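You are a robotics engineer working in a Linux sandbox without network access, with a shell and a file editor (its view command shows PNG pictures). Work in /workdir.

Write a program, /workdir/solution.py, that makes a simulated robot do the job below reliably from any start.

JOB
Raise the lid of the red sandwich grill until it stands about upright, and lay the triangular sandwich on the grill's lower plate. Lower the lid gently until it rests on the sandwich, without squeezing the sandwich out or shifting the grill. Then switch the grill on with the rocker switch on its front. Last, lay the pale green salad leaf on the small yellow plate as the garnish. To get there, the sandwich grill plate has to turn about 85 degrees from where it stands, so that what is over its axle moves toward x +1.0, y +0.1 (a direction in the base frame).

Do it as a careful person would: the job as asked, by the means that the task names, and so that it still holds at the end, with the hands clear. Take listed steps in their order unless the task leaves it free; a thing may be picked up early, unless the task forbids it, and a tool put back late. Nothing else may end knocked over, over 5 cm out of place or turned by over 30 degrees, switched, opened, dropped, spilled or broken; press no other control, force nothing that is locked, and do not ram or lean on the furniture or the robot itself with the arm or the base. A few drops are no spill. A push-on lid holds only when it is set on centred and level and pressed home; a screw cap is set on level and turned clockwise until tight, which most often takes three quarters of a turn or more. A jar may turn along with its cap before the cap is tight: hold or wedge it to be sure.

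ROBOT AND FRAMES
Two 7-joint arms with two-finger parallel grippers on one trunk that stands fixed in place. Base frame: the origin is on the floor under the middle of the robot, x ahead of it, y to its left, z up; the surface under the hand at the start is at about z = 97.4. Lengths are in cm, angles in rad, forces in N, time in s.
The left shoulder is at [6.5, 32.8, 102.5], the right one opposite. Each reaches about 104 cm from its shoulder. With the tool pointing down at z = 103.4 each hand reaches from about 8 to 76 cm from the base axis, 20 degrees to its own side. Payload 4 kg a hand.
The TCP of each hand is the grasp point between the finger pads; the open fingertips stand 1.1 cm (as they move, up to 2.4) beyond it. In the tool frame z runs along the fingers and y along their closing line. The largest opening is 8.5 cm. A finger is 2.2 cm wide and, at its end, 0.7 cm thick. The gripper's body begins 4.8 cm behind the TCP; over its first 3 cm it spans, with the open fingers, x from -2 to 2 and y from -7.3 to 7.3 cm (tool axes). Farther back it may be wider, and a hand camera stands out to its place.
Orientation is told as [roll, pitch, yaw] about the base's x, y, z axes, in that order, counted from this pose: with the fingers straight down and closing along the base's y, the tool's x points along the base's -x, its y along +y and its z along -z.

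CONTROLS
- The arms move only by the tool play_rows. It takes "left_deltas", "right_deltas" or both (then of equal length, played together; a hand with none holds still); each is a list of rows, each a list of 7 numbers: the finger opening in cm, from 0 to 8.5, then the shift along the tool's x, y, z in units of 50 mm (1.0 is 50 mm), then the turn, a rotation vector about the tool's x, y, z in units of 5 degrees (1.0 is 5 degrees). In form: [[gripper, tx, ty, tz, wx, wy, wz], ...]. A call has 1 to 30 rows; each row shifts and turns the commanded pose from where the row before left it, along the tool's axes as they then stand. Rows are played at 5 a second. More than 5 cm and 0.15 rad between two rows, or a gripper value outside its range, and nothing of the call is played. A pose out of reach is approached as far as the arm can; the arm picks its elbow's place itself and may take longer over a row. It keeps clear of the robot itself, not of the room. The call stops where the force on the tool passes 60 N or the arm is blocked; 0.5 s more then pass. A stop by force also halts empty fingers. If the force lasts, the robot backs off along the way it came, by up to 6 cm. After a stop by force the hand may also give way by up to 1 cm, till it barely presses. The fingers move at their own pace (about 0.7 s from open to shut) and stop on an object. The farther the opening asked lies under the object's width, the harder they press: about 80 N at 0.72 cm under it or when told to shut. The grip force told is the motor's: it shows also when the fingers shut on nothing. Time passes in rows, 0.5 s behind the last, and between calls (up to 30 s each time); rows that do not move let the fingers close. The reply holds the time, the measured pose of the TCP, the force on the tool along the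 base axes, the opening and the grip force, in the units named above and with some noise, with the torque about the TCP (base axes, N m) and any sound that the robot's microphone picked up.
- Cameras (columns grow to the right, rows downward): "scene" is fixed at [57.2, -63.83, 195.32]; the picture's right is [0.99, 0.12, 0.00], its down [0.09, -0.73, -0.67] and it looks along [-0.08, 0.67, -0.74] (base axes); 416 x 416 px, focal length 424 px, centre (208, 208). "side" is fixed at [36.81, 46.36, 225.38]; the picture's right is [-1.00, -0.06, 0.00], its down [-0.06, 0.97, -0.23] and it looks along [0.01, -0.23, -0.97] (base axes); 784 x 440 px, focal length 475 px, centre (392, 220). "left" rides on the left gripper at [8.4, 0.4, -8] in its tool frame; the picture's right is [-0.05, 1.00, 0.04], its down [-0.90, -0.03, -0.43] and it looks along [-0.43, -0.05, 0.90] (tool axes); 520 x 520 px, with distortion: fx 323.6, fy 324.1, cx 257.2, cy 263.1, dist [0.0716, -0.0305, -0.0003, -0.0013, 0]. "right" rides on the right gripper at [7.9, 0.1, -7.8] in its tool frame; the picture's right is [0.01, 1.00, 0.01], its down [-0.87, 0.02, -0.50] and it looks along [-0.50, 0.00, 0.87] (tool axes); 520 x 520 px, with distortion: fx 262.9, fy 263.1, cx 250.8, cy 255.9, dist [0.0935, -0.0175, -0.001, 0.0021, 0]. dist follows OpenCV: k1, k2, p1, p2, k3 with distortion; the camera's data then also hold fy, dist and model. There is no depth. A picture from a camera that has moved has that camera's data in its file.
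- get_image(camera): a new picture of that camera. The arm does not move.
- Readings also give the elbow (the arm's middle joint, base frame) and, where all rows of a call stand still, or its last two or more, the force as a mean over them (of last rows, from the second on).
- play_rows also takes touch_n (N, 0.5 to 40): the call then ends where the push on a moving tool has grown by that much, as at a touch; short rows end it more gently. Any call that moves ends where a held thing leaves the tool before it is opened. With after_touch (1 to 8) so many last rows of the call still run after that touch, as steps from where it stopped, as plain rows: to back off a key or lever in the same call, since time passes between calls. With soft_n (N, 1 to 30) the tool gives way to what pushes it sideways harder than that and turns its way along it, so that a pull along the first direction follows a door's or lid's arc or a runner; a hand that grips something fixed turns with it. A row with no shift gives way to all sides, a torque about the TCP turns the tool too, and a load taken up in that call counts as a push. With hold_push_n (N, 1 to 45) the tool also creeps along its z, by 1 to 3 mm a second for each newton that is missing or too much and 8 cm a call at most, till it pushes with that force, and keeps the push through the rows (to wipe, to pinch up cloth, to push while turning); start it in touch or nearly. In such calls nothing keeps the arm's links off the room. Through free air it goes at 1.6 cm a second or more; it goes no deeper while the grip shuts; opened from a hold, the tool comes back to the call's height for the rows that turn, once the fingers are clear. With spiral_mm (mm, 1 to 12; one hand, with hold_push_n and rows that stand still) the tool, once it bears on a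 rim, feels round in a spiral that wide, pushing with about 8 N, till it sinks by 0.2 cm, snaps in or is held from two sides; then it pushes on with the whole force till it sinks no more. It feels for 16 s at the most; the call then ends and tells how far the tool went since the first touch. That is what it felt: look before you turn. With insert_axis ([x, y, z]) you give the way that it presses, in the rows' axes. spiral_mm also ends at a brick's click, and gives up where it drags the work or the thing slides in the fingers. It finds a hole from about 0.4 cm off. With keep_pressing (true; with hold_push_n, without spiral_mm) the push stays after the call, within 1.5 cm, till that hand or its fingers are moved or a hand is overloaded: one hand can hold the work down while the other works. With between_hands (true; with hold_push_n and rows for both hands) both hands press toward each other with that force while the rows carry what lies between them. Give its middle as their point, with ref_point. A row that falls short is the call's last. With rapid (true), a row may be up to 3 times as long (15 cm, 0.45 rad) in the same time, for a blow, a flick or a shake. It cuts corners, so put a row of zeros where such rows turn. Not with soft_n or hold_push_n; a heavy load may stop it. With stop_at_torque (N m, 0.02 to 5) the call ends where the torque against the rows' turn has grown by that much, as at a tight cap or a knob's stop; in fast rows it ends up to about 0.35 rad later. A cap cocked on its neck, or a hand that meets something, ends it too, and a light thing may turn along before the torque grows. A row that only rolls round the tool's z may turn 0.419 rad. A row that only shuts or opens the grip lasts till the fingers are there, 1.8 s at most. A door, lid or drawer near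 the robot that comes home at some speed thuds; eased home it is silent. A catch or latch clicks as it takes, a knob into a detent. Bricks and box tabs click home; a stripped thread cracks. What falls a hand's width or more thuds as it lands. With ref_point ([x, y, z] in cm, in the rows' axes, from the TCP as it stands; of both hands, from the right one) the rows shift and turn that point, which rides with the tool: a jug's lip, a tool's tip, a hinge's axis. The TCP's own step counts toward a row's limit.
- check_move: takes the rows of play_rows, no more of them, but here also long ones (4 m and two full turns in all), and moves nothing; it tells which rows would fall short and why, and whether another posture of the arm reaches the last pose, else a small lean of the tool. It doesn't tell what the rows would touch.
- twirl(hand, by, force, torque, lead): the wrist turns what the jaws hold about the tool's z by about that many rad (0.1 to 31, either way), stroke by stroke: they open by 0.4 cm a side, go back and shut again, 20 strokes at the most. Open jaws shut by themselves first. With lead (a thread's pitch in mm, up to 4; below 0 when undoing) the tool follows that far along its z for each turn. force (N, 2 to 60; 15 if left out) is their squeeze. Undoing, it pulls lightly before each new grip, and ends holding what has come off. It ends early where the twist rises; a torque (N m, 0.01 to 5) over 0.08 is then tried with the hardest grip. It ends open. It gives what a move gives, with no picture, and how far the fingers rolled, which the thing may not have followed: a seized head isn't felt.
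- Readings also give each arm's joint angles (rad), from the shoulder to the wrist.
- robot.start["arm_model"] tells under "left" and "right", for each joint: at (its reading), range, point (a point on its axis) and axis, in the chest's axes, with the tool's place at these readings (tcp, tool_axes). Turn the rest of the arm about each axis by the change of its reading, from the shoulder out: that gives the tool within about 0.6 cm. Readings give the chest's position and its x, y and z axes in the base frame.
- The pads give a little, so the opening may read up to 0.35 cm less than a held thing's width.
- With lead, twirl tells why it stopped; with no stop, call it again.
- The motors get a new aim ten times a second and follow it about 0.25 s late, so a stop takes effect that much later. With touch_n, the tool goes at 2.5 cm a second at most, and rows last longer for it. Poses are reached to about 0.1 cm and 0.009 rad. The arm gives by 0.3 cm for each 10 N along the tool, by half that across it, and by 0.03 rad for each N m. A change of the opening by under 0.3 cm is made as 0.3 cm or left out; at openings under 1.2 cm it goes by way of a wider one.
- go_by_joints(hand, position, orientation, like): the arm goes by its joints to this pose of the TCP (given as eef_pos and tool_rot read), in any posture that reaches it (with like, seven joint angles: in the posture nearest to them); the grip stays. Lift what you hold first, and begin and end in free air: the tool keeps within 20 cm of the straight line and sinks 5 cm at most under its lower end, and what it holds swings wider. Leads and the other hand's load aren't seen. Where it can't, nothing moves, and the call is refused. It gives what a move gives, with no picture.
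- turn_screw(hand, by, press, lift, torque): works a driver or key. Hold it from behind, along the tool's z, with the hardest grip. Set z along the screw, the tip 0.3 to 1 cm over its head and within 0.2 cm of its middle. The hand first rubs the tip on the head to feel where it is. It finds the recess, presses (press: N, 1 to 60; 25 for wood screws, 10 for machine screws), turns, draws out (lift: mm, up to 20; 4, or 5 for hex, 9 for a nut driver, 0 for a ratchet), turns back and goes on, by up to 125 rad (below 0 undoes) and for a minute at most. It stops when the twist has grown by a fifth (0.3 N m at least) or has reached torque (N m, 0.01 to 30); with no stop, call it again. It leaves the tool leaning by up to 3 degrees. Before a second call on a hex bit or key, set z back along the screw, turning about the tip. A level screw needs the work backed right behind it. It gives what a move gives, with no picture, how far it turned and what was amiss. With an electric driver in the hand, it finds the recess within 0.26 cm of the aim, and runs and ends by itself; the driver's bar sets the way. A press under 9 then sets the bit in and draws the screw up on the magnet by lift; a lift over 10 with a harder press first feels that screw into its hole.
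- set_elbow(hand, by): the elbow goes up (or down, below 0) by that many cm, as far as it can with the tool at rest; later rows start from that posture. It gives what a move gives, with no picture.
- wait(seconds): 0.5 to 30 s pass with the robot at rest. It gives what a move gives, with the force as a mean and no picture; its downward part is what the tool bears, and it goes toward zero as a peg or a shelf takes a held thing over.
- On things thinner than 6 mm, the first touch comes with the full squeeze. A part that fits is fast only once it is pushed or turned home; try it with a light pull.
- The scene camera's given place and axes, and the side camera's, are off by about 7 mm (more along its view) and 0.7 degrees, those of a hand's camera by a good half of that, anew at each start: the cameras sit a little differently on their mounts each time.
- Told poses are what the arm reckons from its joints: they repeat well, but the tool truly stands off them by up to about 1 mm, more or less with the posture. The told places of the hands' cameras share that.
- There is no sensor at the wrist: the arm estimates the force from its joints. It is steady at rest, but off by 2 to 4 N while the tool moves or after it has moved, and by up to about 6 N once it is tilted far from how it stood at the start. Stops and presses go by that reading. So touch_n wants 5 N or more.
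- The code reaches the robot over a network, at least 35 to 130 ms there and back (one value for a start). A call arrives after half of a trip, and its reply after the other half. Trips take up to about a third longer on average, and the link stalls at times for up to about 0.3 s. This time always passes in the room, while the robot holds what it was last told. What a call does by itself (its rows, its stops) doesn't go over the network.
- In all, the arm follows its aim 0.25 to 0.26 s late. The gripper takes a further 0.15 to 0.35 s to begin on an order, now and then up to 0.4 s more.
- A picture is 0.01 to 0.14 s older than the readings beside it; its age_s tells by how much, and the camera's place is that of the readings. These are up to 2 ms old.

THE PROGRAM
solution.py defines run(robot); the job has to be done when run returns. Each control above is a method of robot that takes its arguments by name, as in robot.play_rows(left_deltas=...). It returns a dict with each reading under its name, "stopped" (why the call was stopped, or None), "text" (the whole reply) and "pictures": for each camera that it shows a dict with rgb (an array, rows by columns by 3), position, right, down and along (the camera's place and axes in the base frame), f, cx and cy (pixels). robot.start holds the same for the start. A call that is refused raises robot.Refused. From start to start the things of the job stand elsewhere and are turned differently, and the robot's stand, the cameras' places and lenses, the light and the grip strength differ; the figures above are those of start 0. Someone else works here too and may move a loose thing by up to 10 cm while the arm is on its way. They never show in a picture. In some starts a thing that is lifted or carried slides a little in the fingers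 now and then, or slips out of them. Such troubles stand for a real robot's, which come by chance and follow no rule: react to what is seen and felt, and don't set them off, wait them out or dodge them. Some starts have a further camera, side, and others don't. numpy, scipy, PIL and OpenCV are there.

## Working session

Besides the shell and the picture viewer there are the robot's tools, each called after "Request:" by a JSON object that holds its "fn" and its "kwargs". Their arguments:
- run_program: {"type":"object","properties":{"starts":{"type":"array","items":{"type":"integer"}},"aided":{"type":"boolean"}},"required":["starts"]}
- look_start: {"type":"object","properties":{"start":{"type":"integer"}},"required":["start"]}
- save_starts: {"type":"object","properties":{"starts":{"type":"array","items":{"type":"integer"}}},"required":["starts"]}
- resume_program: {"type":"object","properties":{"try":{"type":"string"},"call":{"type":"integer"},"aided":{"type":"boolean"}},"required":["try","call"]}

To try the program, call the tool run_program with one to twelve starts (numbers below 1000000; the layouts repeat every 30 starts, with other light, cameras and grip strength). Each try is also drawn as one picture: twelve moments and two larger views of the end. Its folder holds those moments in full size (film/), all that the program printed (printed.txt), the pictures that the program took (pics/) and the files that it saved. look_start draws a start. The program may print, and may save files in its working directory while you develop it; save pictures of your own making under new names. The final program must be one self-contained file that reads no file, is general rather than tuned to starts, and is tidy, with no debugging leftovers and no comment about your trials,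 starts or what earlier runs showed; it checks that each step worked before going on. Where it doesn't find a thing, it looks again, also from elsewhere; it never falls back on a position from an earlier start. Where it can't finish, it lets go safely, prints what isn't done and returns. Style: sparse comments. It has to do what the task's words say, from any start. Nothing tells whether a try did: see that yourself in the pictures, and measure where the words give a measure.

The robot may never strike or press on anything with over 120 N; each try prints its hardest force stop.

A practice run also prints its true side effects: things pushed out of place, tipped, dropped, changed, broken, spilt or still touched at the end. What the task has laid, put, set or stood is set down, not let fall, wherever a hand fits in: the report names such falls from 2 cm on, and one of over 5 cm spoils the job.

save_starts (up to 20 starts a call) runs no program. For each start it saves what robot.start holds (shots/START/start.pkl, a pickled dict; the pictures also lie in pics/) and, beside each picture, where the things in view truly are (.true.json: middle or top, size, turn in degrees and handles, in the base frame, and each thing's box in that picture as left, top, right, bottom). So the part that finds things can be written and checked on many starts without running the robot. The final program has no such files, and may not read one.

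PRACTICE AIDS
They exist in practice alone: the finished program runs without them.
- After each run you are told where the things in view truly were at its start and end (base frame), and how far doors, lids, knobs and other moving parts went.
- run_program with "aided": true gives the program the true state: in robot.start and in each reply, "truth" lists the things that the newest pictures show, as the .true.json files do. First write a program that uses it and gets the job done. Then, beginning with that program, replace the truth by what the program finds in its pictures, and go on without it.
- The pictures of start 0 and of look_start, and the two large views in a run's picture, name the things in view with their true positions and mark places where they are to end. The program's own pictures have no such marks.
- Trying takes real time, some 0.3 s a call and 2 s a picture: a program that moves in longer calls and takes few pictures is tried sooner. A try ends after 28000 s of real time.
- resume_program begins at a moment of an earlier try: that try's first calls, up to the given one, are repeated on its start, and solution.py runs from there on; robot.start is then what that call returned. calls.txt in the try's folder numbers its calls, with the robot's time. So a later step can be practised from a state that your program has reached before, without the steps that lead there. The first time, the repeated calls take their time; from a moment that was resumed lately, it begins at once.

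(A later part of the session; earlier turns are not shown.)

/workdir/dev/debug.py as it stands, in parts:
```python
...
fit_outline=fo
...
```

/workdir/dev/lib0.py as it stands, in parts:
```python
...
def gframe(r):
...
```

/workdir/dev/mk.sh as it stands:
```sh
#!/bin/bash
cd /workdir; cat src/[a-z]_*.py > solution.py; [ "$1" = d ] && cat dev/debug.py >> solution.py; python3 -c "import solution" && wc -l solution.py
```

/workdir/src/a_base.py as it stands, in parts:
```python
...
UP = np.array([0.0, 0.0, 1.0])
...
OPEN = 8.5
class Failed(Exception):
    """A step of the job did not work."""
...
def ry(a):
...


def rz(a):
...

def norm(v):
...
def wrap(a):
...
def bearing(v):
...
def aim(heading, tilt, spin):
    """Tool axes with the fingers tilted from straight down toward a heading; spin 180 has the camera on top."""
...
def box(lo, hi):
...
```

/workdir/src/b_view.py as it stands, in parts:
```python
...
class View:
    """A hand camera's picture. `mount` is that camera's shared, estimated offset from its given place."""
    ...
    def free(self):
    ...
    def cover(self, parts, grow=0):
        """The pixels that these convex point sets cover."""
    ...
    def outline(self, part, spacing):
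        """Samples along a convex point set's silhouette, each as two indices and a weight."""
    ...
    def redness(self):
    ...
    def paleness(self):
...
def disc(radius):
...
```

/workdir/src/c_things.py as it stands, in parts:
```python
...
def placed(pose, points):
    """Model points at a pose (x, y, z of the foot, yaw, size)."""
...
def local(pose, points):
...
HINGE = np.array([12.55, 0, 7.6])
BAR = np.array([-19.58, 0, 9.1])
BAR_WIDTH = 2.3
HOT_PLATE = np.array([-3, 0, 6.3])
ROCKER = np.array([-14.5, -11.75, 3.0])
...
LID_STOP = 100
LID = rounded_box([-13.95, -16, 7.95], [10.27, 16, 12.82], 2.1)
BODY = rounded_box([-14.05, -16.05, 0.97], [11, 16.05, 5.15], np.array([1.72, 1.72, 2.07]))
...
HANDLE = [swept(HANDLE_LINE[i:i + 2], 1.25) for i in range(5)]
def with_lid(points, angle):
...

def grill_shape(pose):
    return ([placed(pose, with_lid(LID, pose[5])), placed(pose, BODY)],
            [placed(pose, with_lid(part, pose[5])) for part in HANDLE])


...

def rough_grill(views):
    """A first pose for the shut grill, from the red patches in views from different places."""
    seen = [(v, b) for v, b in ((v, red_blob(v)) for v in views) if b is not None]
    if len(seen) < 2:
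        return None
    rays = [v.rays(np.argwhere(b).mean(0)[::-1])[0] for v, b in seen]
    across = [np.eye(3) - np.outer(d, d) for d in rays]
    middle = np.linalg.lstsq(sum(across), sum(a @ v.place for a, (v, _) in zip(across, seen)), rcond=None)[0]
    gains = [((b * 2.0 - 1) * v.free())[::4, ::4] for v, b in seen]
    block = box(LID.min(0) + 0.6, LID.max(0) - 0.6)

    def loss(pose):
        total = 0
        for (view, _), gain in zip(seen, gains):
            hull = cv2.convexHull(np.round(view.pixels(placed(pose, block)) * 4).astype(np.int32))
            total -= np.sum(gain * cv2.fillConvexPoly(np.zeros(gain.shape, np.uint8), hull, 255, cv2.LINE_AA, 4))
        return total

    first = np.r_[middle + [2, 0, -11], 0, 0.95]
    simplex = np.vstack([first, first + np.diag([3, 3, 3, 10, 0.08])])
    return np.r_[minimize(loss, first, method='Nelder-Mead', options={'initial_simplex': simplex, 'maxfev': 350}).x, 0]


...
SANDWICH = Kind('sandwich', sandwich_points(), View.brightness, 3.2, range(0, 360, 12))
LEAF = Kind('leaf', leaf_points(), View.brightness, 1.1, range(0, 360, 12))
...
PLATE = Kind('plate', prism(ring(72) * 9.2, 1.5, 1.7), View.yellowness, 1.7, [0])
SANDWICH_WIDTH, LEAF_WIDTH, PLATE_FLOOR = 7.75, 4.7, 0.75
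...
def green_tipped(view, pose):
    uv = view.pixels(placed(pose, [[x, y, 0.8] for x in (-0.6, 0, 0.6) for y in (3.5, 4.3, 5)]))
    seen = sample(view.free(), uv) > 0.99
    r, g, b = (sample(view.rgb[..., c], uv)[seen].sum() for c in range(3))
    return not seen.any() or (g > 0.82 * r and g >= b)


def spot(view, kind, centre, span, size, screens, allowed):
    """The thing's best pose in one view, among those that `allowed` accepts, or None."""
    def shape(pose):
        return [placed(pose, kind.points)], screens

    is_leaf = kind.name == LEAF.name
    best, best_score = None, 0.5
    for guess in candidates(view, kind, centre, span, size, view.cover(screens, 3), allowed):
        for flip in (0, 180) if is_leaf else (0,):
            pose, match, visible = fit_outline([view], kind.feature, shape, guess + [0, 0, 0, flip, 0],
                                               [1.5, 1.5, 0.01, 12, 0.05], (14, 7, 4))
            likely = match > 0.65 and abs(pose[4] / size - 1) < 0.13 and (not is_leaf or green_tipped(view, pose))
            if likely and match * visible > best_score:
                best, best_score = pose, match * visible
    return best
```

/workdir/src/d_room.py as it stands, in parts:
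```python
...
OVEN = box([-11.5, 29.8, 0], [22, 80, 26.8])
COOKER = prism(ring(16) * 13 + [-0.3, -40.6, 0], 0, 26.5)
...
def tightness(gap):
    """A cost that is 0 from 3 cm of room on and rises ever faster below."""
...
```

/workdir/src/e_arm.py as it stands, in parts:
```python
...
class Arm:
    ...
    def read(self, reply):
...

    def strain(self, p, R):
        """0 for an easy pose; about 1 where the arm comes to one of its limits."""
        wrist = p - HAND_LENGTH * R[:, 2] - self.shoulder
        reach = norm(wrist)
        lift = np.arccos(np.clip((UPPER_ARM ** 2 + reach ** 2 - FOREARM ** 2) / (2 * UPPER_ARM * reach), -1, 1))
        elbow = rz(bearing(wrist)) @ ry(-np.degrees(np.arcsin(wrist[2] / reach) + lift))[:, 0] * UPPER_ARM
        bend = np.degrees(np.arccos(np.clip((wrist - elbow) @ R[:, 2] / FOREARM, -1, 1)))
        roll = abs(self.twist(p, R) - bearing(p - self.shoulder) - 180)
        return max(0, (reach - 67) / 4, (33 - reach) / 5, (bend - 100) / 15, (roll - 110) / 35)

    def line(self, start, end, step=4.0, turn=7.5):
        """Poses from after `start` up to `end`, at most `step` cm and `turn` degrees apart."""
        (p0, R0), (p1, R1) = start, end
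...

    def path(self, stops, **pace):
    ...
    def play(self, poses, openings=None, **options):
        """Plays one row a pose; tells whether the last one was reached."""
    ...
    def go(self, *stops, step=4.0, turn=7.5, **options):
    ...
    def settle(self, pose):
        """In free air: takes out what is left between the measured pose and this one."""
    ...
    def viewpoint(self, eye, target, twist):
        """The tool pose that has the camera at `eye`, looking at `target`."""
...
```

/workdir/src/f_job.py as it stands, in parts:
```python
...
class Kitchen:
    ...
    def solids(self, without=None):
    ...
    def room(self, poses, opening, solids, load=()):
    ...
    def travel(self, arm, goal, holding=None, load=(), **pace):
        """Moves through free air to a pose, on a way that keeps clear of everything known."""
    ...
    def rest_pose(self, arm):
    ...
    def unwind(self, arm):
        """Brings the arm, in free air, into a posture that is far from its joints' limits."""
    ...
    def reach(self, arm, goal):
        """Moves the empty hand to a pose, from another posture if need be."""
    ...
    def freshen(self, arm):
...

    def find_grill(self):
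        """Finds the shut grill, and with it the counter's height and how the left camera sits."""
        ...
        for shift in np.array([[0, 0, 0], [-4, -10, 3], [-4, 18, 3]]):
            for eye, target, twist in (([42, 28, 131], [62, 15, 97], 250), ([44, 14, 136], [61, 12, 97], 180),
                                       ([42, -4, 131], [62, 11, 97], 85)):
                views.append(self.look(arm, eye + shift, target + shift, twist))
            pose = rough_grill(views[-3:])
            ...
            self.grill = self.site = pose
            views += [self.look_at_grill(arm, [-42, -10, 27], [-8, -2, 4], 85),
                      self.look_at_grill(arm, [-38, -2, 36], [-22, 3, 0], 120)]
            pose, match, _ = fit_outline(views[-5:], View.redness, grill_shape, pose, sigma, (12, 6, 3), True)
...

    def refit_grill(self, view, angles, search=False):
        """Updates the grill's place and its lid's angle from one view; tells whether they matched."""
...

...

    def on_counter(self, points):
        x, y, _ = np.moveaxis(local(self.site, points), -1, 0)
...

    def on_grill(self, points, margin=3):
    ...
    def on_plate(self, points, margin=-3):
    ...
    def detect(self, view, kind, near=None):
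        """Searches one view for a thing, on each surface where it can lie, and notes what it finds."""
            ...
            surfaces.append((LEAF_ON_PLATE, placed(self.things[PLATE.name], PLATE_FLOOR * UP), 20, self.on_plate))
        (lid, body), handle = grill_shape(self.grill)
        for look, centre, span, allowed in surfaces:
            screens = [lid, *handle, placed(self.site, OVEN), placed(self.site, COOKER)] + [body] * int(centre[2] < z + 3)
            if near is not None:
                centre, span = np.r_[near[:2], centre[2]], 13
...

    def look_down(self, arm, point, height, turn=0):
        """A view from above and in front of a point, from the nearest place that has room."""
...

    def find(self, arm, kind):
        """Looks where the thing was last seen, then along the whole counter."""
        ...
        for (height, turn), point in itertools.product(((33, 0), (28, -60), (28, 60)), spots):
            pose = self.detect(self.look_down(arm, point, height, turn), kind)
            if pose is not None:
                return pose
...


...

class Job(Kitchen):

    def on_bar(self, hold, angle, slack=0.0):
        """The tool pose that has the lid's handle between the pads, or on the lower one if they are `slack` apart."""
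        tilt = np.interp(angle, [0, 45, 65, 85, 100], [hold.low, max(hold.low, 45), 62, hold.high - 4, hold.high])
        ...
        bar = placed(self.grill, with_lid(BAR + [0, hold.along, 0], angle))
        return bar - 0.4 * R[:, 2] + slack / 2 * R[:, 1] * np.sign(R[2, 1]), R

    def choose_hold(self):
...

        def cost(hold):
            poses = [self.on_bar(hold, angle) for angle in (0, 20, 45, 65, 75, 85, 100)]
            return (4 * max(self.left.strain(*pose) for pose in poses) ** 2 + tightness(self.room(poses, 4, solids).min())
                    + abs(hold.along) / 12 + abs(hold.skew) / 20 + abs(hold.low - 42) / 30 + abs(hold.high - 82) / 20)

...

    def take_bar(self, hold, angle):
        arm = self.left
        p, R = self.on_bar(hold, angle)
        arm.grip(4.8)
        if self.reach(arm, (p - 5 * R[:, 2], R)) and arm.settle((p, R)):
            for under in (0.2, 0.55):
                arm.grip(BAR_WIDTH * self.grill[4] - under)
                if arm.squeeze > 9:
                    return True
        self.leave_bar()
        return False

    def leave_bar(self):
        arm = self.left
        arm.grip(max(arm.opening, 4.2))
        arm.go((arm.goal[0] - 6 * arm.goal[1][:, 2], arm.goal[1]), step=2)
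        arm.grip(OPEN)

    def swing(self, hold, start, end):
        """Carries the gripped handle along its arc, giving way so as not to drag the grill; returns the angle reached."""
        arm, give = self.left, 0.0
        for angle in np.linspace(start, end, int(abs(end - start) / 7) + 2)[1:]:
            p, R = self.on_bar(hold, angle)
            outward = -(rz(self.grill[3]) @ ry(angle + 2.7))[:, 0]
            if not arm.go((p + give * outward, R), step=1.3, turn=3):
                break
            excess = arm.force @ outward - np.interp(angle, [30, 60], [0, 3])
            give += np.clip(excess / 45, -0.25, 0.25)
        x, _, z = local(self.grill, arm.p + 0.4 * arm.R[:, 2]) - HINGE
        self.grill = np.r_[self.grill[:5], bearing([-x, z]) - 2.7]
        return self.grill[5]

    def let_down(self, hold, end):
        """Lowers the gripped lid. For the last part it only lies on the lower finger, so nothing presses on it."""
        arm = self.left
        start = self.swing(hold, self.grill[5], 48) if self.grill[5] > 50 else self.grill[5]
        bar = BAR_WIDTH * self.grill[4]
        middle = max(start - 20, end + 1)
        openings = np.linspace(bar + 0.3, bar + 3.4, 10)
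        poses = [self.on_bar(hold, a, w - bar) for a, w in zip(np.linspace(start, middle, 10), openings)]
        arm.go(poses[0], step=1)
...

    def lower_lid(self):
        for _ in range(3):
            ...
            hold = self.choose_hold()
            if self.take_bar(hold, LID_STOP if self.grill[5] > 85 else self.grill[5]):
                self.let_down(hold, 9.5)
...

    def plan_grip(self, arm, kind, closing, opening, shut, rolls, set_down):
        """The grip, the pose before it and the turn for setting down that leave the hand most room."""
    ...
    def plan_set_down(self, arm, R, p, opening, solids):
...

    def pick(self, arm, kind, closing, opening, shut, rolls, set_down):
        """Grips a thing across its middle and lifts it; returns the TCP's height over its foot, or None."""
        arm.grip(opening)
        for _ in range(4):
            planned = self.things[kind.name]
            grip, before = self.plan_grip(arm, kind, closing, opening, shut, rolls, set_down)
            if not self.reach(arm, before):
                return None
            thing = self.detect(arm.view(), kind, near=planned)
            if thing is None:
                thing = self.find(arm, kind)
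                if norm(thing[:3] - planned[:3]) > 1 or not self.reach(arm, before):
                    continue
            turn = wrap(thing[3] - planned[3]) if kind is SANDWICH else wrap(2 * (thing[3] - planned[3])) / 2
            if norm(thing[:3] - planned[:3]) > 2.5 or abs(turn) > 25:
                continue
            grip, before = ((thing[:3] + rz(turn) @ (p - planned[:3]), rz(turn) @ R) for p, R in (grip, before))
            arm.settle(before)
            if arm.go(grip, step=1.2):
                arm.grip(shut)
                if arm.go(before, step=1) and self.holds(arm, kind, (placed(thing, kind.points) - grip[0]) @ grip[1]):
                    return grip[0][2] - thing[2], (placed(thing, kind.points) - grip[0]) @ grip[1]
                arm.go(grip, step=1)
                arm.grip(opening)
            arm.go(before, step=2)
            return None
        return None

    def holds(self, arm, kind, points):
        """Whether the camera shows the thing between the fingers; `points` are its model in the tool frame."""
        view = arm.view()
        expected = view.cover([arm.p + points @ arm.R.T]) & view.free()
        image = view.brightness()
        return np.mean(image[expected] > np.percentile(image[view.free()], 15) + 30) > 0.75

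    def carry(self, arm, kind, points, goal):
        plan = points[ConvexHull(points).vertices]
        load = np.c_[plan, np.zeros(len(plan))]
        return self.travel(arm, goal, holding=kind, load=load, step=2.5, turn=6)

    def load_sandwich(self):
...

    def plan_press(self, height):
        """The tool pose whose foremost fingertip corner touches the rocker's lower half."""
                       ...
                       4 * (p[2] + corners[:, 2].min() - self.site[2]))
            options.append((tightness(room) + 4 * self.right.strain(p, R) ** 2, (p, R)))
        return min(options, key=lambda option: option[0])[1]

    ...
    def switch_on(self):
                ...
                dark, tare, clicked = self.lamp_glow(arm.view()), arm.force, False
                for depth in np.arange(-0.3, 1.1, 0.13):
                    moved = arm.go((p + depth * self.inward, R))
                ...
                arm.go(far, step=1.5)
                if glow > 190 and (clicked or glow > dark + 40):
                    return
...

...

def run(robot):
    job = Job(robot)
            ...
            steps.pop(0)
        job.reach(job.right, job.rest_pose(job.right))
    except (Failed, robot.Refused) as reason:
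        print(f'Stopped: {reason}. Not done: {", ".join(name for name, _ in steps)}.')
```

View /workdir/pics/s.png

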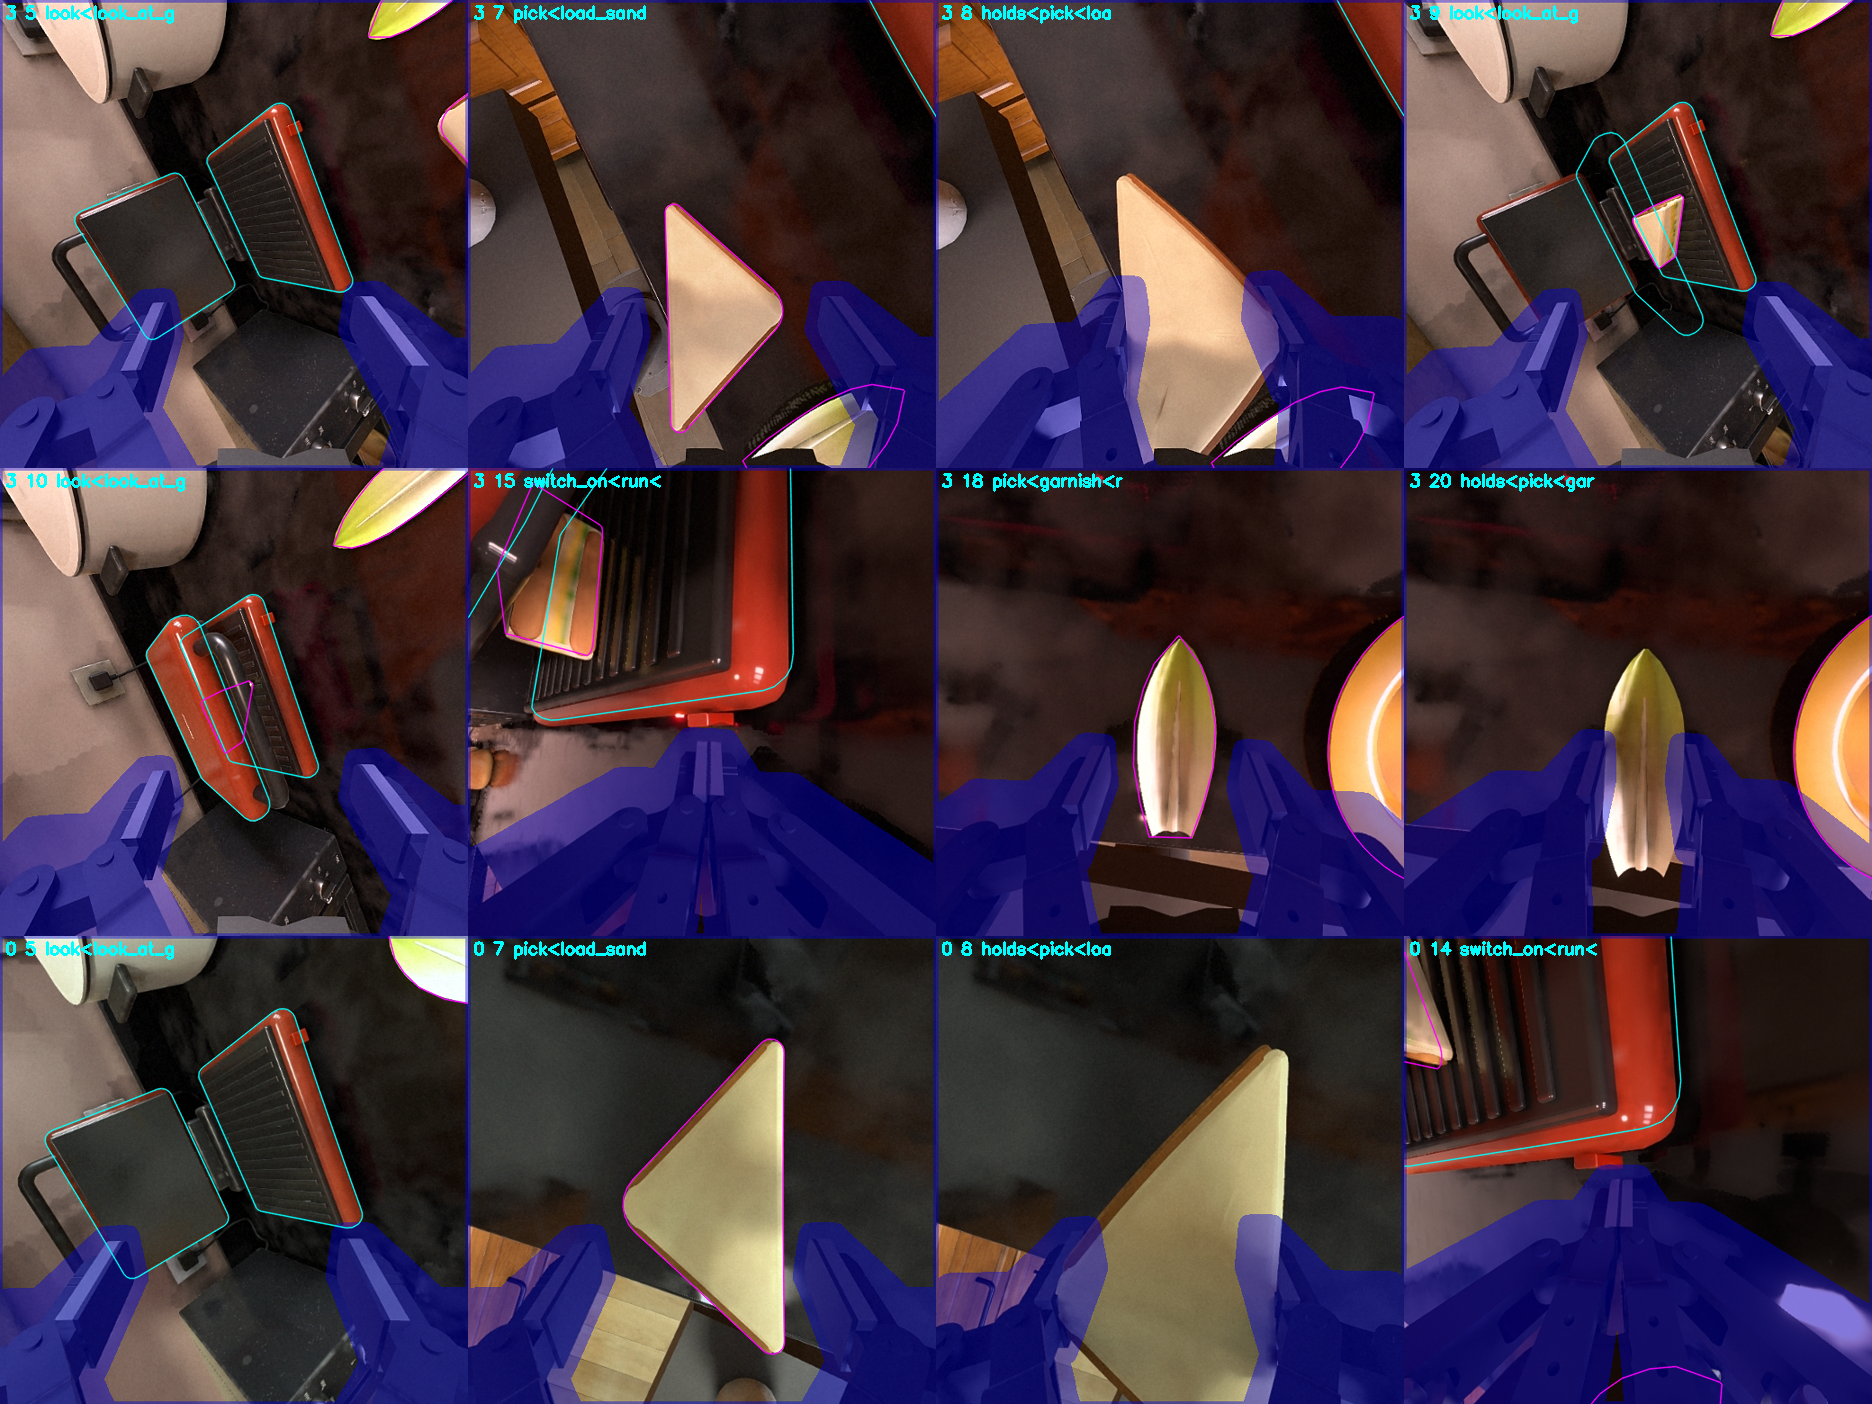

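View /workdir/runs/010_start3/film.png

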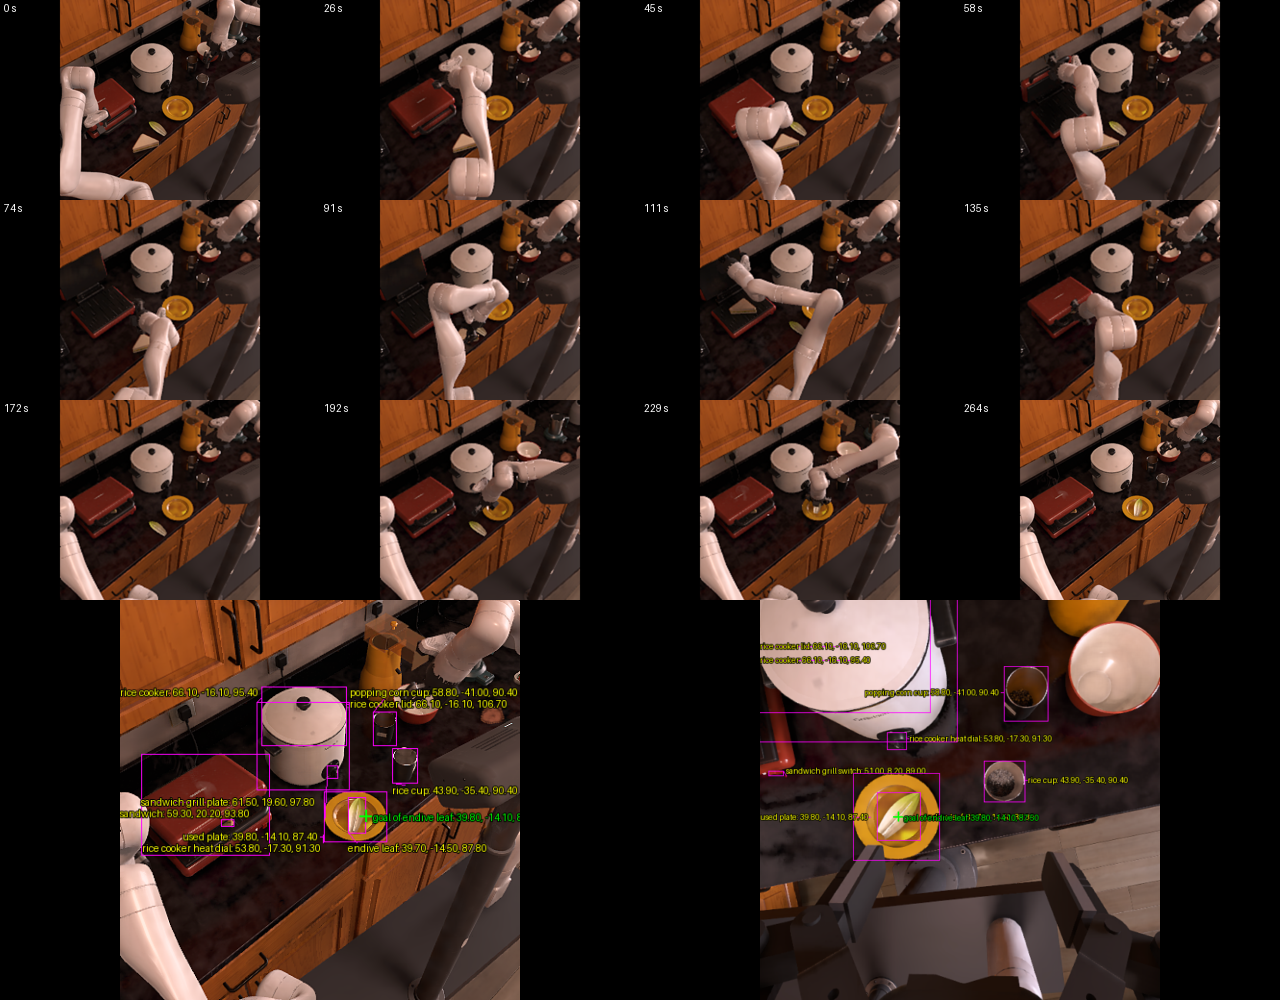

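```bash
cd /workdir/src; python3 - <<'E'
s=open('e_arm.py').read()
a=s.index("        bend = np.degrees"); b=s.index("    def line(")
s=s[:a]+'''        across = np.cross(R[:, 2], wrist - elbow)
        bend = bearing([(wrist - elbow) @ R[:, 2], norm(across)])
        roll = max(abs(bearing([across @ R[:, 1], across @ R[:, 0]])), abs(self.twist(p, R) - bearing(p - self.shoulder) - 180))
        limits = [0, (reach - 67) / 4, (38 - reach) / 10, (bend - 100) / 15, (26 - norm((wrist + self.shoulder)[:2])) / 12]
        return max(limits + ([] if straight_wrist else [(35 - bend) / 30, (roll - 110) / 45]))

'''+s[b:]
s=s.replace('def strain(self, p, R):','def strain(self, p, R, straight_wrist=False):').replace("comes to one of its limits.","comes to one of its limits or to the trunk.")
open('e_arm.py','w').write(s)

s=open('c_things.py').read()
a=s.index("def grill_shape"); b=s.index("def rough_grill")
s=s[:a]+'''def lid_parts(pose):
    return [placed(pose, with_lid(part, pose[5])) for part in (LID, *HANDLE)]


def grill_shape(pose):
    """The grill's red parts, and the black ones that hide some of their outline. The open lid shows no red."""
    if pose[5] > 45:
        return [placed(pose, BODY)], [placed(pose, box([6, -16, 4], [14, 16, 8]))]
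    lid, *handle = lid_parts(pose)
    return [lid, placed(pose, BODY)], handle


def red_pixels(view):
    r, g, b = np.moveaxis(cv2.GaussianBlur(view.rgb, (0, 0), 1.5), 2, 0)
    return (r > 55) & (r > 1.8 * np.maximum(g, b)) & (np.abs(g - b) < 0.27 * r) & view.free()


def lid_is_down(view, pose):
    top = view.cover([placed(pose, box([-11, -13, 12.8], [7, 13, 12.8]))]) & view.free()
    return red_pixels(view)[top].sum() > 0.35 * top.sum()


def red_blob(view):
    """The largest patch of saturated red, as a mask."""
    red = cv2.morphologyEx(red_pixels(view).astype(np.uint8), cv2.MORPH_OPEN, disc(3))
    count, labels = cv2.connectedComponents(cv2.morphologyEx(red, cv2.MORPH_CLOSE, disc(4)))
    weight = np.bincount(labels.ravel(), view.redness().ravel() ** 2, count)
    weight[0] = 0
    blob = labels == weight.argmax()
    return blob if weight.any() and blob.sum() > 2500 else None


'''+s[b:]
s=s.replace("(g > 0.82 * r and g >= b)","(g > 0.72 * r and g >= b)")
s=s.replace("best, best_score = None, 0.5","best, best_score = None, 0.3 if kind is PLATE else 0.5")
open('c_things.py','w').write(s)

s=open('f_job.py').read()
def sub(name,new,nxt):
    global s
    a=s.index(f"    def {name}("); b=s.index(f"    def {nxt}(") if not nxt.startswith(('#','def')) else s.index(nxt)
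    s=s[:a]+new.lstrip('\n')+'\n'+s[b:]
sub('look','''
    def look(self, arm, eye, target, turn):
        """A view of a target from about `eye`, with the camera about `turn` degrees round from the hand's far side."""
        twist = bearing(eye - arm.shoulder) + 180 + turn
        shifts = [np.zeros(3)] if self.grill is None else [
            dx * self.inward + dz * UP for dx in (0, -7, -14, 5, 10) for dz in (0, 6)]
        options = list(itertools.product(shifts, (0, -25, 25, -50, 50)))
        poses = [arm.viewpoint(eye + shift, target, twist + extra) for shift, extra in options]
        costs = np.array([norm(shift) / 20 + abs(extra) / 100 + 3 * arm.strain(*pose) ** 2
                          for (shift, extra), pose in zip(options, poses)])
        if self.grill is not None:
            costs += tightness(self.room(poses, arm.opening, self.solids()) - 2)
        self.reach(arm, poses[costs.argmin()])
        return arm.view()

    def look_at_grill(self, arm, eye, target, turn):
        return self.look(arm, placed(self.grill, eye), placed(self.grill, target), turn)
''','find_grill')
s=s.replace("""for eye, target, twist in (([42, 28, 131], [62, 15, 97], 250), ([44, 14, 136], [61, 12, 97], 180),
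                                       ([42, -4, 131], [62, 11, 97], 85)):
                views.append(self.look(arm, eye + shift, target + shift, twist))""","""for eye, target, turn in (([42, 28, 131], [62, 15, 97], 78), ([44, 14, 136], [61, 12, 97], 25),
                                      ([42, -4, 131], [62, 11, 97], -50)):
                views.append(self.look(arm, eye + shift, target + shift, turn))""")
s=s.replace("[-8, -2, 4], 85)","[-8, -2, 4], -60)").replace("[-22, 3, 0], 120)","[-22, 3, 0], -20)")
sub('refit_grill','''
    def refit_grill(self, view, search):
        """Updates the grill's place and its lid's angle from one view; tells whether they matched."""
        moves = itertools.product((0, -5, 5, -10, 10), (0, -5, 5, -10, 10), (0, -15, 15)) if search else [(0, 0, 0)]
        sigma = [4, 4, 0.01, 10, 1e-4, 4] if search else [0.5, 0.5, 0.01, 1, 1e-4, 4]
        best, best_score = None, 0.0
        for dx, dy, turn in moves:
            place = self.grill[:5] + [dx, dy, 0, turn, 0]
            for angle in (0, 12, 24)[:2 if search else 3] if lid_is_down(view, place) else (LID_STOP,):
                pose, match, visible = fit_outline([view], View.redness, grill_shape, np.r_[place, angle], sigma,
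                                                   (30, 16, 8, 4) if search else (16, 8, 4))
                if match > 0.68 and visible > 0.2 and match ** 3 * visible > best_score:
                    best, best_score = pose, match ** 3 * visible
        if best is None:
            return False
        doubt = 1 if view.mount.any() else 3
        if norm(best[:2] - self.grill[:2]) < 0.5 * doubt and abs(best[3] - self.grill[3]) < 1.3 * doubt:
            best[:5] = self.grill[:5]
        self.grill = best
        return True

    def check_grill(self, arm):
        """Looks where the grill stands and how far its lid is open; returns the view."""
        eyes = ([-38, -4, 34], [-36, 6, 38], [-38, -12, 30]) if arm is self.left else ([-34, -20, 34], [-30, -12, 38])
        for eye, turn in zip(eyes, (-50, 10, -70)):
            view = self.look_at_grill(arm, eye, [-7, 0, 5], turn)
            if self.refit_grill(view, search=False) or self.refit_grill(view, search=True):
                return view
        raise Failed('the grill was not found again')
''','on_counter')
s=s.replace("""        (lid, body), handle = grill_shape(self.grill)
""","")
s=s.replace("""            screens = [lid, *handle, placed(self.site, OVEN), placed(self.site, COOKER)] + [body] * int(centre[2] < z + 3)
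""","""            screens = [*lid_parts(self.grill), placed(self.site, OVEN), placed(self.site, COOKER)]
            if centre[2] < z + 3:
                screens.append(placed(self.grill, BODY))
""")
a=s.index("    def look_down"); b=s.index("    def find(")
s=s[:a]+s[b:]
s=s.replace("""            pose = self.detect(self.look_down(arm, point, height, turn), kind)
""","""            view = self.look(arm, point - 4 * self.inward + height * UP, point - 2 * self.inward, turn)
            pose = self.detect(view, kind)
""")
s=s.replace("return bar - 0.4 * R[:, 2] + slack","return bar + slack").replace("arm.p + 0.4 * arm.R[:, 2])","arm.p)")
s=s.replace("max(self.left.strain(*pose) for pose in poses) ** 2 + tightness(self.room(poses, 4, solids).min())\n                    +","max(self.left.strain(*pose, straight_wrist=True) for pose in poses) ** 2\n                    + tightness(self.room(poses, 4, solids).min())\n                    +")
sub('take_bar','''
    def take_bar(self, hold, angle):
        arm = self.left
        p, R = self.on_bar(hold, angle)
        way = [self.on_bar(hold, a) for a in (50, 65, 80) if angle > 90] + [(p - 5 * R[:, 2], R)]
        arm.grip(4.8)
        if self.reach(arm, way[0]) and arm.go(*way, step=2, turn=3) and arm.settle((p, R)):
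            for under in (0.2, 0.55):
                arm.grip(BAR_WIDTH * self.grill[4] - under)
                if arm.squeeze > 9:
                    self.let_go = lambda: self.let_down(hold, 9.5)
                    return True
        self.leave_bar(hold)
        return False

    def leave_bar(self, hold):
        arm = self.left
        self.let_go = None
        if arm.opening < 4.2:
            arm.grip(4.2)
        p, R = arm.goal
        arm.go((p - 6 * R[:, 2], R), *[self.on_bar(hold, a) for a in (80, 65, 50) if self.grill[5] > 90], step=2, turn=3)
        arm.grip(OPEN)

    def swing(self, hold, end):
        """Carries the gripped handle along its arc, giving way so as not to drag the grill, and feels for the stop."""
        arm, give, push = self.left, 0.0, 0.0
        start, near = self.grill[5], min(end, LID_STOP - 5)
        for angle in [*np.linspace(start, near, int(abs(near - start) / 7) + 2)[1:], *np.arange(near + 1, end + 0.1)]:
            p, R = self.on_bar(hold, angle)
            outward = -(rz(self.grill[3]) @ ry(angle + BAR_ANGLE))[:, 0]
            if not arm.go((p + give * outward, R), step=1.3, turn=3):
                break
            if angle <= near or start > near:
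                push = -arm.force @ self.inward
            elif -arm.force @ self.inward > push + 2.5:
                break
            give += np.clip((arm.force @ outward - np.interp(angle, [30, 60], [1, 3])) / 35, -0.3, 0.3)
        x, _, z = local(self.grill, arm.p) - HINGE
        self.grill = np.r_[self.grill[:5], bearing([-x, z]) - BAR_ANGLE]
        return self.grill[5]

    def let_down(self, hold, end):
        """Lowers the gripped lid. For the last part it only lies on the lower finger, so nothing presses on it."""
        arm = self.left
        for _ in range(3):
            if self.grill[5] > 50:
                self.swing(hold, 48)
        start, bar = self.grill[5], BAR_WIDTH * self.grill[4]
        middle = max(start - 20, end + 1)
        openings = np.linspace(bar + 0.3, bar + 3.4, 10)
        arm.grip(openings[0])
        poses = [self.on_bar(hold, a, w - bar) for a, w in zip(np.linspace(start, middle, 10), openings)]
        arm.go(poses[0], step=1)
        arm.play(poses, openings)
        arm.go(*[self.on_bar(hold, a, 3.4) for a in np.linspace(middle, end, 5)[1:]], step=0.45)
        arm.go(self.on_bar(hold, end + 3), step=0.6)
        self.grill = np.r_[self.grill[:5], end + 3]
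        self.leave_bar(hold)

    def raise_lid(self):
        for _ in range(3):
            hold = self.choose_hold()
            if self.take_bar(hold, self.grill[5] if self.grill[5] > 3 else 0):
                if self.swing(hold, LID_STOP) > 90:
                    self.leave_bar(hold)
                else:
                    self.let_down(hold, -2)
            self.check_grill(self.left)
            if self.grill[5] > 85:
                return
            self.unwind(self.left)
        raise Failed('the lid does not stay open')
''','lower_lid')
s=s.replace("self.take_bar(hold, LID_STOP if self.grill[5] > 85 else self.grill[5])","self.take_bar(hold, self.grill[5])")
sub('pick','''
    def pick(self, arm, kind, closing, opening, shut, rolls, set_down):
        """Grips a thing across its middle and lifts it; returns the Grasp, or None."""
        arm.grip(opening)
        for _ in range(4):
            planned = self.things[kind.name]
            grip, before = self.plan_grip(arm, kind, closing, opening, shut, rolls, set_down)
            if not self.reach(arm, before):
                return None
            thing = self.detect(arm.view(), kind, near=planned)
            if thing is None:
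                thing = self.find(arm, kind)
                if norm(thing[:3] - planned[:3]) > 1 or not self.reach(arm, before):
                    continue
            turn = wrap(thing[3] - planned[3]) if kind is SANDWICH else wrap(2 * (thing[3] - planned[3])) / 2
            if norm(thing[:3] - planned[:3]) > 2.5 or abs(turn) > 25:
                continue
            grip, before = ((thing[:3] + rz(turn) @ (p - planned[:3]), rz(turn) @ R) for p, R in (grip, before))
            grasp = Grasp(arm, kind, thing, grip, (placed(thing, kind.points) - grip[0]) @ grip[1], min(opening, shut + 2))
            if not (arm.settle(before) and arm.go(grip, step=1.2)):
                arm.go(before, step=2)
                return None
            arm.grip(shut)
            self.let_go = lambda: self.put_back(grasp)
            if not arm.go(before, step=1):
                arm.go(before, step=1)
            if self.holds(grasp, arm.view()):
                return grasp
            self.set_down(grasp, grip)
            return None
        return None

    def holds(self, grasp, view):
        """Whether the view shows the thing between the fingers."""
        expected = view.cover([grasp.arm.p + grasp.points @ grasp.arm.R.T]) & view.free()
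        image = view.paleness()
        return np.mean(image[expected] > 1.4 * np.percentile(image[view.free()], 20) + 10) > 0.6

    def carry(self, grasp, goal):
        """Takes the held thing to a pose; returns the view from there, or None if it was lost on the way."""
        arm = grasp.arm
        corners = grasp.points[ConvexHull(grasp.points).vertices]
        for _ in range(4):
            arrived = self.travel(arm, goal, grasp.kind, np.c_[corners, np.zeros(len(corners))], step=2.5, turn=6)
            if not arrived:
                arm.go((arm.p + 2 * UP, arm.R), step=1)
            view = arm.view()
            if not self.holds(grasp, view):
                self.open_hand(grasp)
                return None
            if arrived:
                return view
        self.put_back(grasp)
        return None

    def set_down(self, grasp, pose):
        arm = grasp.arm
        if not arm.go(pose, step=0.6) and arm.p[2] > pose[0][2] + 0.7:
            arm.go(pose, step=0.6)
        self.open_hand(grasp)

    def put_back(self, grasp):
        p, R = grasp.grip
        self.travel(grasp.arm, (p + 3 * UP, R), grasp.kind, step=2.5, turn=6)
        self.set_down(grasp, grasp.grip)

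    def open_hand(self, grasp):
        arm, (p, R) = grasp.arm, grasp.grip
        turn = bearing((arm.R @ R.T)[:, 0])
        self.things[grasp.kind.name] = grasp.thing + [*(arm.p - p), turn, 0]
        self.let_go = None
        arm.grip(grasp.release)
        arm.go((arm.goal[0] + (np.ptp(grasp.kind.points[:, 2]) + 1) * arm.R[:, 2] / arm.R[2, 2], arm.goal[1]), step=1.5)

    def lies_on_grill(self, sandwich):
        return self.on_grill(placed(sandwich, SANDWICH.points), 1).all()

    def load_sandwich(self):
        arm = self.left
        for _ in range(7):
            self.freshen(arm)
            sandwich = self.find(arm, SANDWICH)
            if self.lies_on_grill(sandwich):
                return
            target = placed(self.grill, HOT_PLATE)
            width = SANDWICH_WIDTH * (sandwich[4] + self.site[4]) / 2
            grasp = self.pick(arm, SANDWICH, 90, OPEN, width - 0.95, (0,), target)
            if grasp:
                height = grasp.grip[0][2] - grasp.thing[2]
                p, R = self.plan_set_down(arm, grasp.grip[1], target + height * UP, OPEN, self.solids(SANDWICH))[1]
                if self.carry(grasp, (p + 2.5 * UP, R)):
                    self.set_down(grasp, (p, R))
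                    sandwich = self.detect(self.check_grill(arm), SANDWICH)
                    if sandwich is not None and self.lies_on_grill(sandwich):
                        return
        raise Failed('the sandwich did not get onto the grill')

    def change_hands(self):
        """Parks the left hand and finds how the right camera sits, by the grill."""
        self.reach(self.left, (np.array([32.0, 50, 123]), aim(20, 20, 170)))
        arm = self.right
        views = [self.check_grill(arm), self.look_at_grill(arm, [-26, -6, 36], [-12, -2, 4], 40),
                 self.look_at_grill(arm, [-30, -20, 36], [-24, -16, 0], -10)]
        fit_outline(views, View.redness, grill_shape, self.grill, [0.1, 0.1, 0.05, 0.3, 1e-4, 2], (14, 7, 3), True)
        for kind in (PLATE, LEAF):
            self.detect(views[-1], kind)
''','plan_press')
s=s.replace("np.arange(-0.3, 1.1, 0.13)","np.arange(-0.5, 1.2, 0.13)").replace("if glow > 190 and (clicked or glow > dark + 40):","if glow > dark + 70 or (clicked and glow > 140):")
s=s.replace("4 * self.right.strain(p, R) ** 2","2 * self.right.strain(p, R) ** 2")
sub('garnish','''
    def serve(self, grasp):
        """Takes the held leaf to the plate, wherever that stands by then, and lays it down."""
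        height = grasp.grip[0][2] - grasp.thing[2] + 0.2
        for _ in range(3):
            plate = self.things[PLATE.name]
            target = placed(plate, PLATE_FLOOR * UP) + height * UP
            p, R = self.plan_set_down(grasp.arm, grasp.arm.goal[1], target, grasp.release, self.solids(LEAF))[1]
            view = self.carry(grasp, (p + 2.5 * UP, R))
            if not view:
                return
            now = self.detect(view, PLATE, near=plate)
            if now is None:
                break
            if norm(now[:2] - plate[:2]) < 1:
                self.set_down(grasp, (p, R))
                return
        self.put_back(grasp)

    def garnish(self):
        arm = self.right
        self.reach(arm, (placed(self.site, [-31, -20, 20]), aim(15, 20, 180)))
        for _ in range(8):
            self.freshen(arm)
            arm.grip(max(arm.opening, 5))
            plate = self.find(arm, PLATE)
            leaf = self.find(arm, LEAF)
            if self.on_plate(leaf[:3], 6):
                return
            width = LEAF_WIDTH * leaf[4]
            grasp = self.pick(arm, LEAF, 0, width + 2, 0.82 * width, (0, -6, 6, -12, 12), placed(plate, PLATE_FLOOR * UP))
            if grasp:
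                self.serve(grasp)
        raise Failed('the leaf did not get onto the plate')

    def withdraw(self):
        if self.let_go:
            self.let_go()
        for arm in (self.left, self.right):
            if self.grill is not None and norm(arm.p - self.rest_pose(arm)[0]) > 1:
                self.reach(arm, self.rest_pose(arm))

''','def run(')
s=s.replace("""        job.reach(job.right, job.rest_pose(job.right))
""","")+"    job.withdraw()\n"
s=s.replace("for arm in (self.left, self.right):\n            if self.grill","for arm in (self.right, self.left):\n            if self.grill")
s=s.replace("""

class Job(Kitchen):
""","""Grasp = collections.namedtuple('Grasp', 'arm kind thing grip points release')


class Job(Kitchen):
    \"\"\"The steps of the job. While a hand holds something, `let_go` is the safe way to be rid of it.\"\"\"

    let_go = None
""")
open('f_job.py','w').write(s)
s=open('c_things.py').read().replace("BAR_WIDTH = 2.3","BAR_WIDTH = 2.3\nBAR_ANGLE = bearing([HINGE[0] - BAR[0], BAR[2] - HINGE[2]])"); open('c_things.py','w').write(s)
E
cd ..; cat > dev/sm.py <<'E'
import sys,glob,re,numpy as np
sys.path.insert(0,'/workdir/dev'); import common
for d in sorted(glob.glob(f'/workdir/runs/{sys.argv[1]}*')):
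    L=open(d+'/printed.txt').read().split('\n'); s=int(d.split('start')[-1]); o,R,k=common.gframe(s); out=[]
    num=lambda t:np.array(re.findall(r'-?\d+\.?\d*(?:e-?\d+)?',t),float)
    F=[];Q=[]
    for l in L:
        l=re.sub(' +',' ',l)
        if 'fit find_grill' in l: v=num(l); g=f"g{(v[:3]-o).round(2)} yaw{v[3]-np.degrees(np.arctan2(R[1,0],R[0,0])):.1f} k{100*(v[6]-k):.1f} m{v[7]}"
        if l.startswith('* find_grill'): out.append(g)
        m=re.search(r'F \[(.*?)\] q \[(.*?)\]',l)
        if m:
            f=num(m[1]); F.append((np.linalg.norm(f),l.split()[0]+':'+l.split()[2][:10])); Q.append(num(m[2]))
        if 'SHORT' in l or ('heard' in l and 'switch_on' not in l): out.append('\n   !'+' '.join(l.split()[:4])+' '+l.split('] ',4)[-1][:130].replace('; the commanded pose is now the measured one','')+'\n   ')
        elif 'JOINTS' in l and 'get_ready' not in l: out.append('J')
        elif l.startswith('* choose_hold'): out.append('H'+','.join(str(int(x)) for x in num(l)))
        elif l.startswith(('* plan_grip','* plan_press')): out.append(l.split()[2][:2].replace('(a','pr')+':'+l.split("'")[1].replace('tilt','t').replace(' head','h').replace(' tw','w'))
        elif l.startswith('* detect') and 'None' in l: out.append('no-'+l.split()[2][:2])
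        elif l.startswith('* holds') and 'False' in l: out.append('NOTHELD')
        elif l.startswith('* take_bar False'): out.append('NOBAR')
        elif l.startswith('* lamp'): out.append('L'+l.split()[-1][:-2])
        elif l.startswith('* swing') and num(l)[0]>60: out.append('top%.0f'%num(l)[0])
        elif 'grip<pick<load' in l and 'w8.5' not in l: out.append(re.search(r'w[\d.]+/[\d.]+',l)[0])
        elif l.startswith(('Stopped','Traceback')): out.append('\n   '+l)
    F.sort(reverse=True); Q=np.array(Q[4:])
    print(d.split('/')[-1],*out,'\n    F',[f'{a:.0f}@{b}' for a,b in F[:3]],'qmax',abs(Q).max(0),'q6min',Q[:,5].min())
E
dev/mk.sh d
```

```text
1201 solution.py
```

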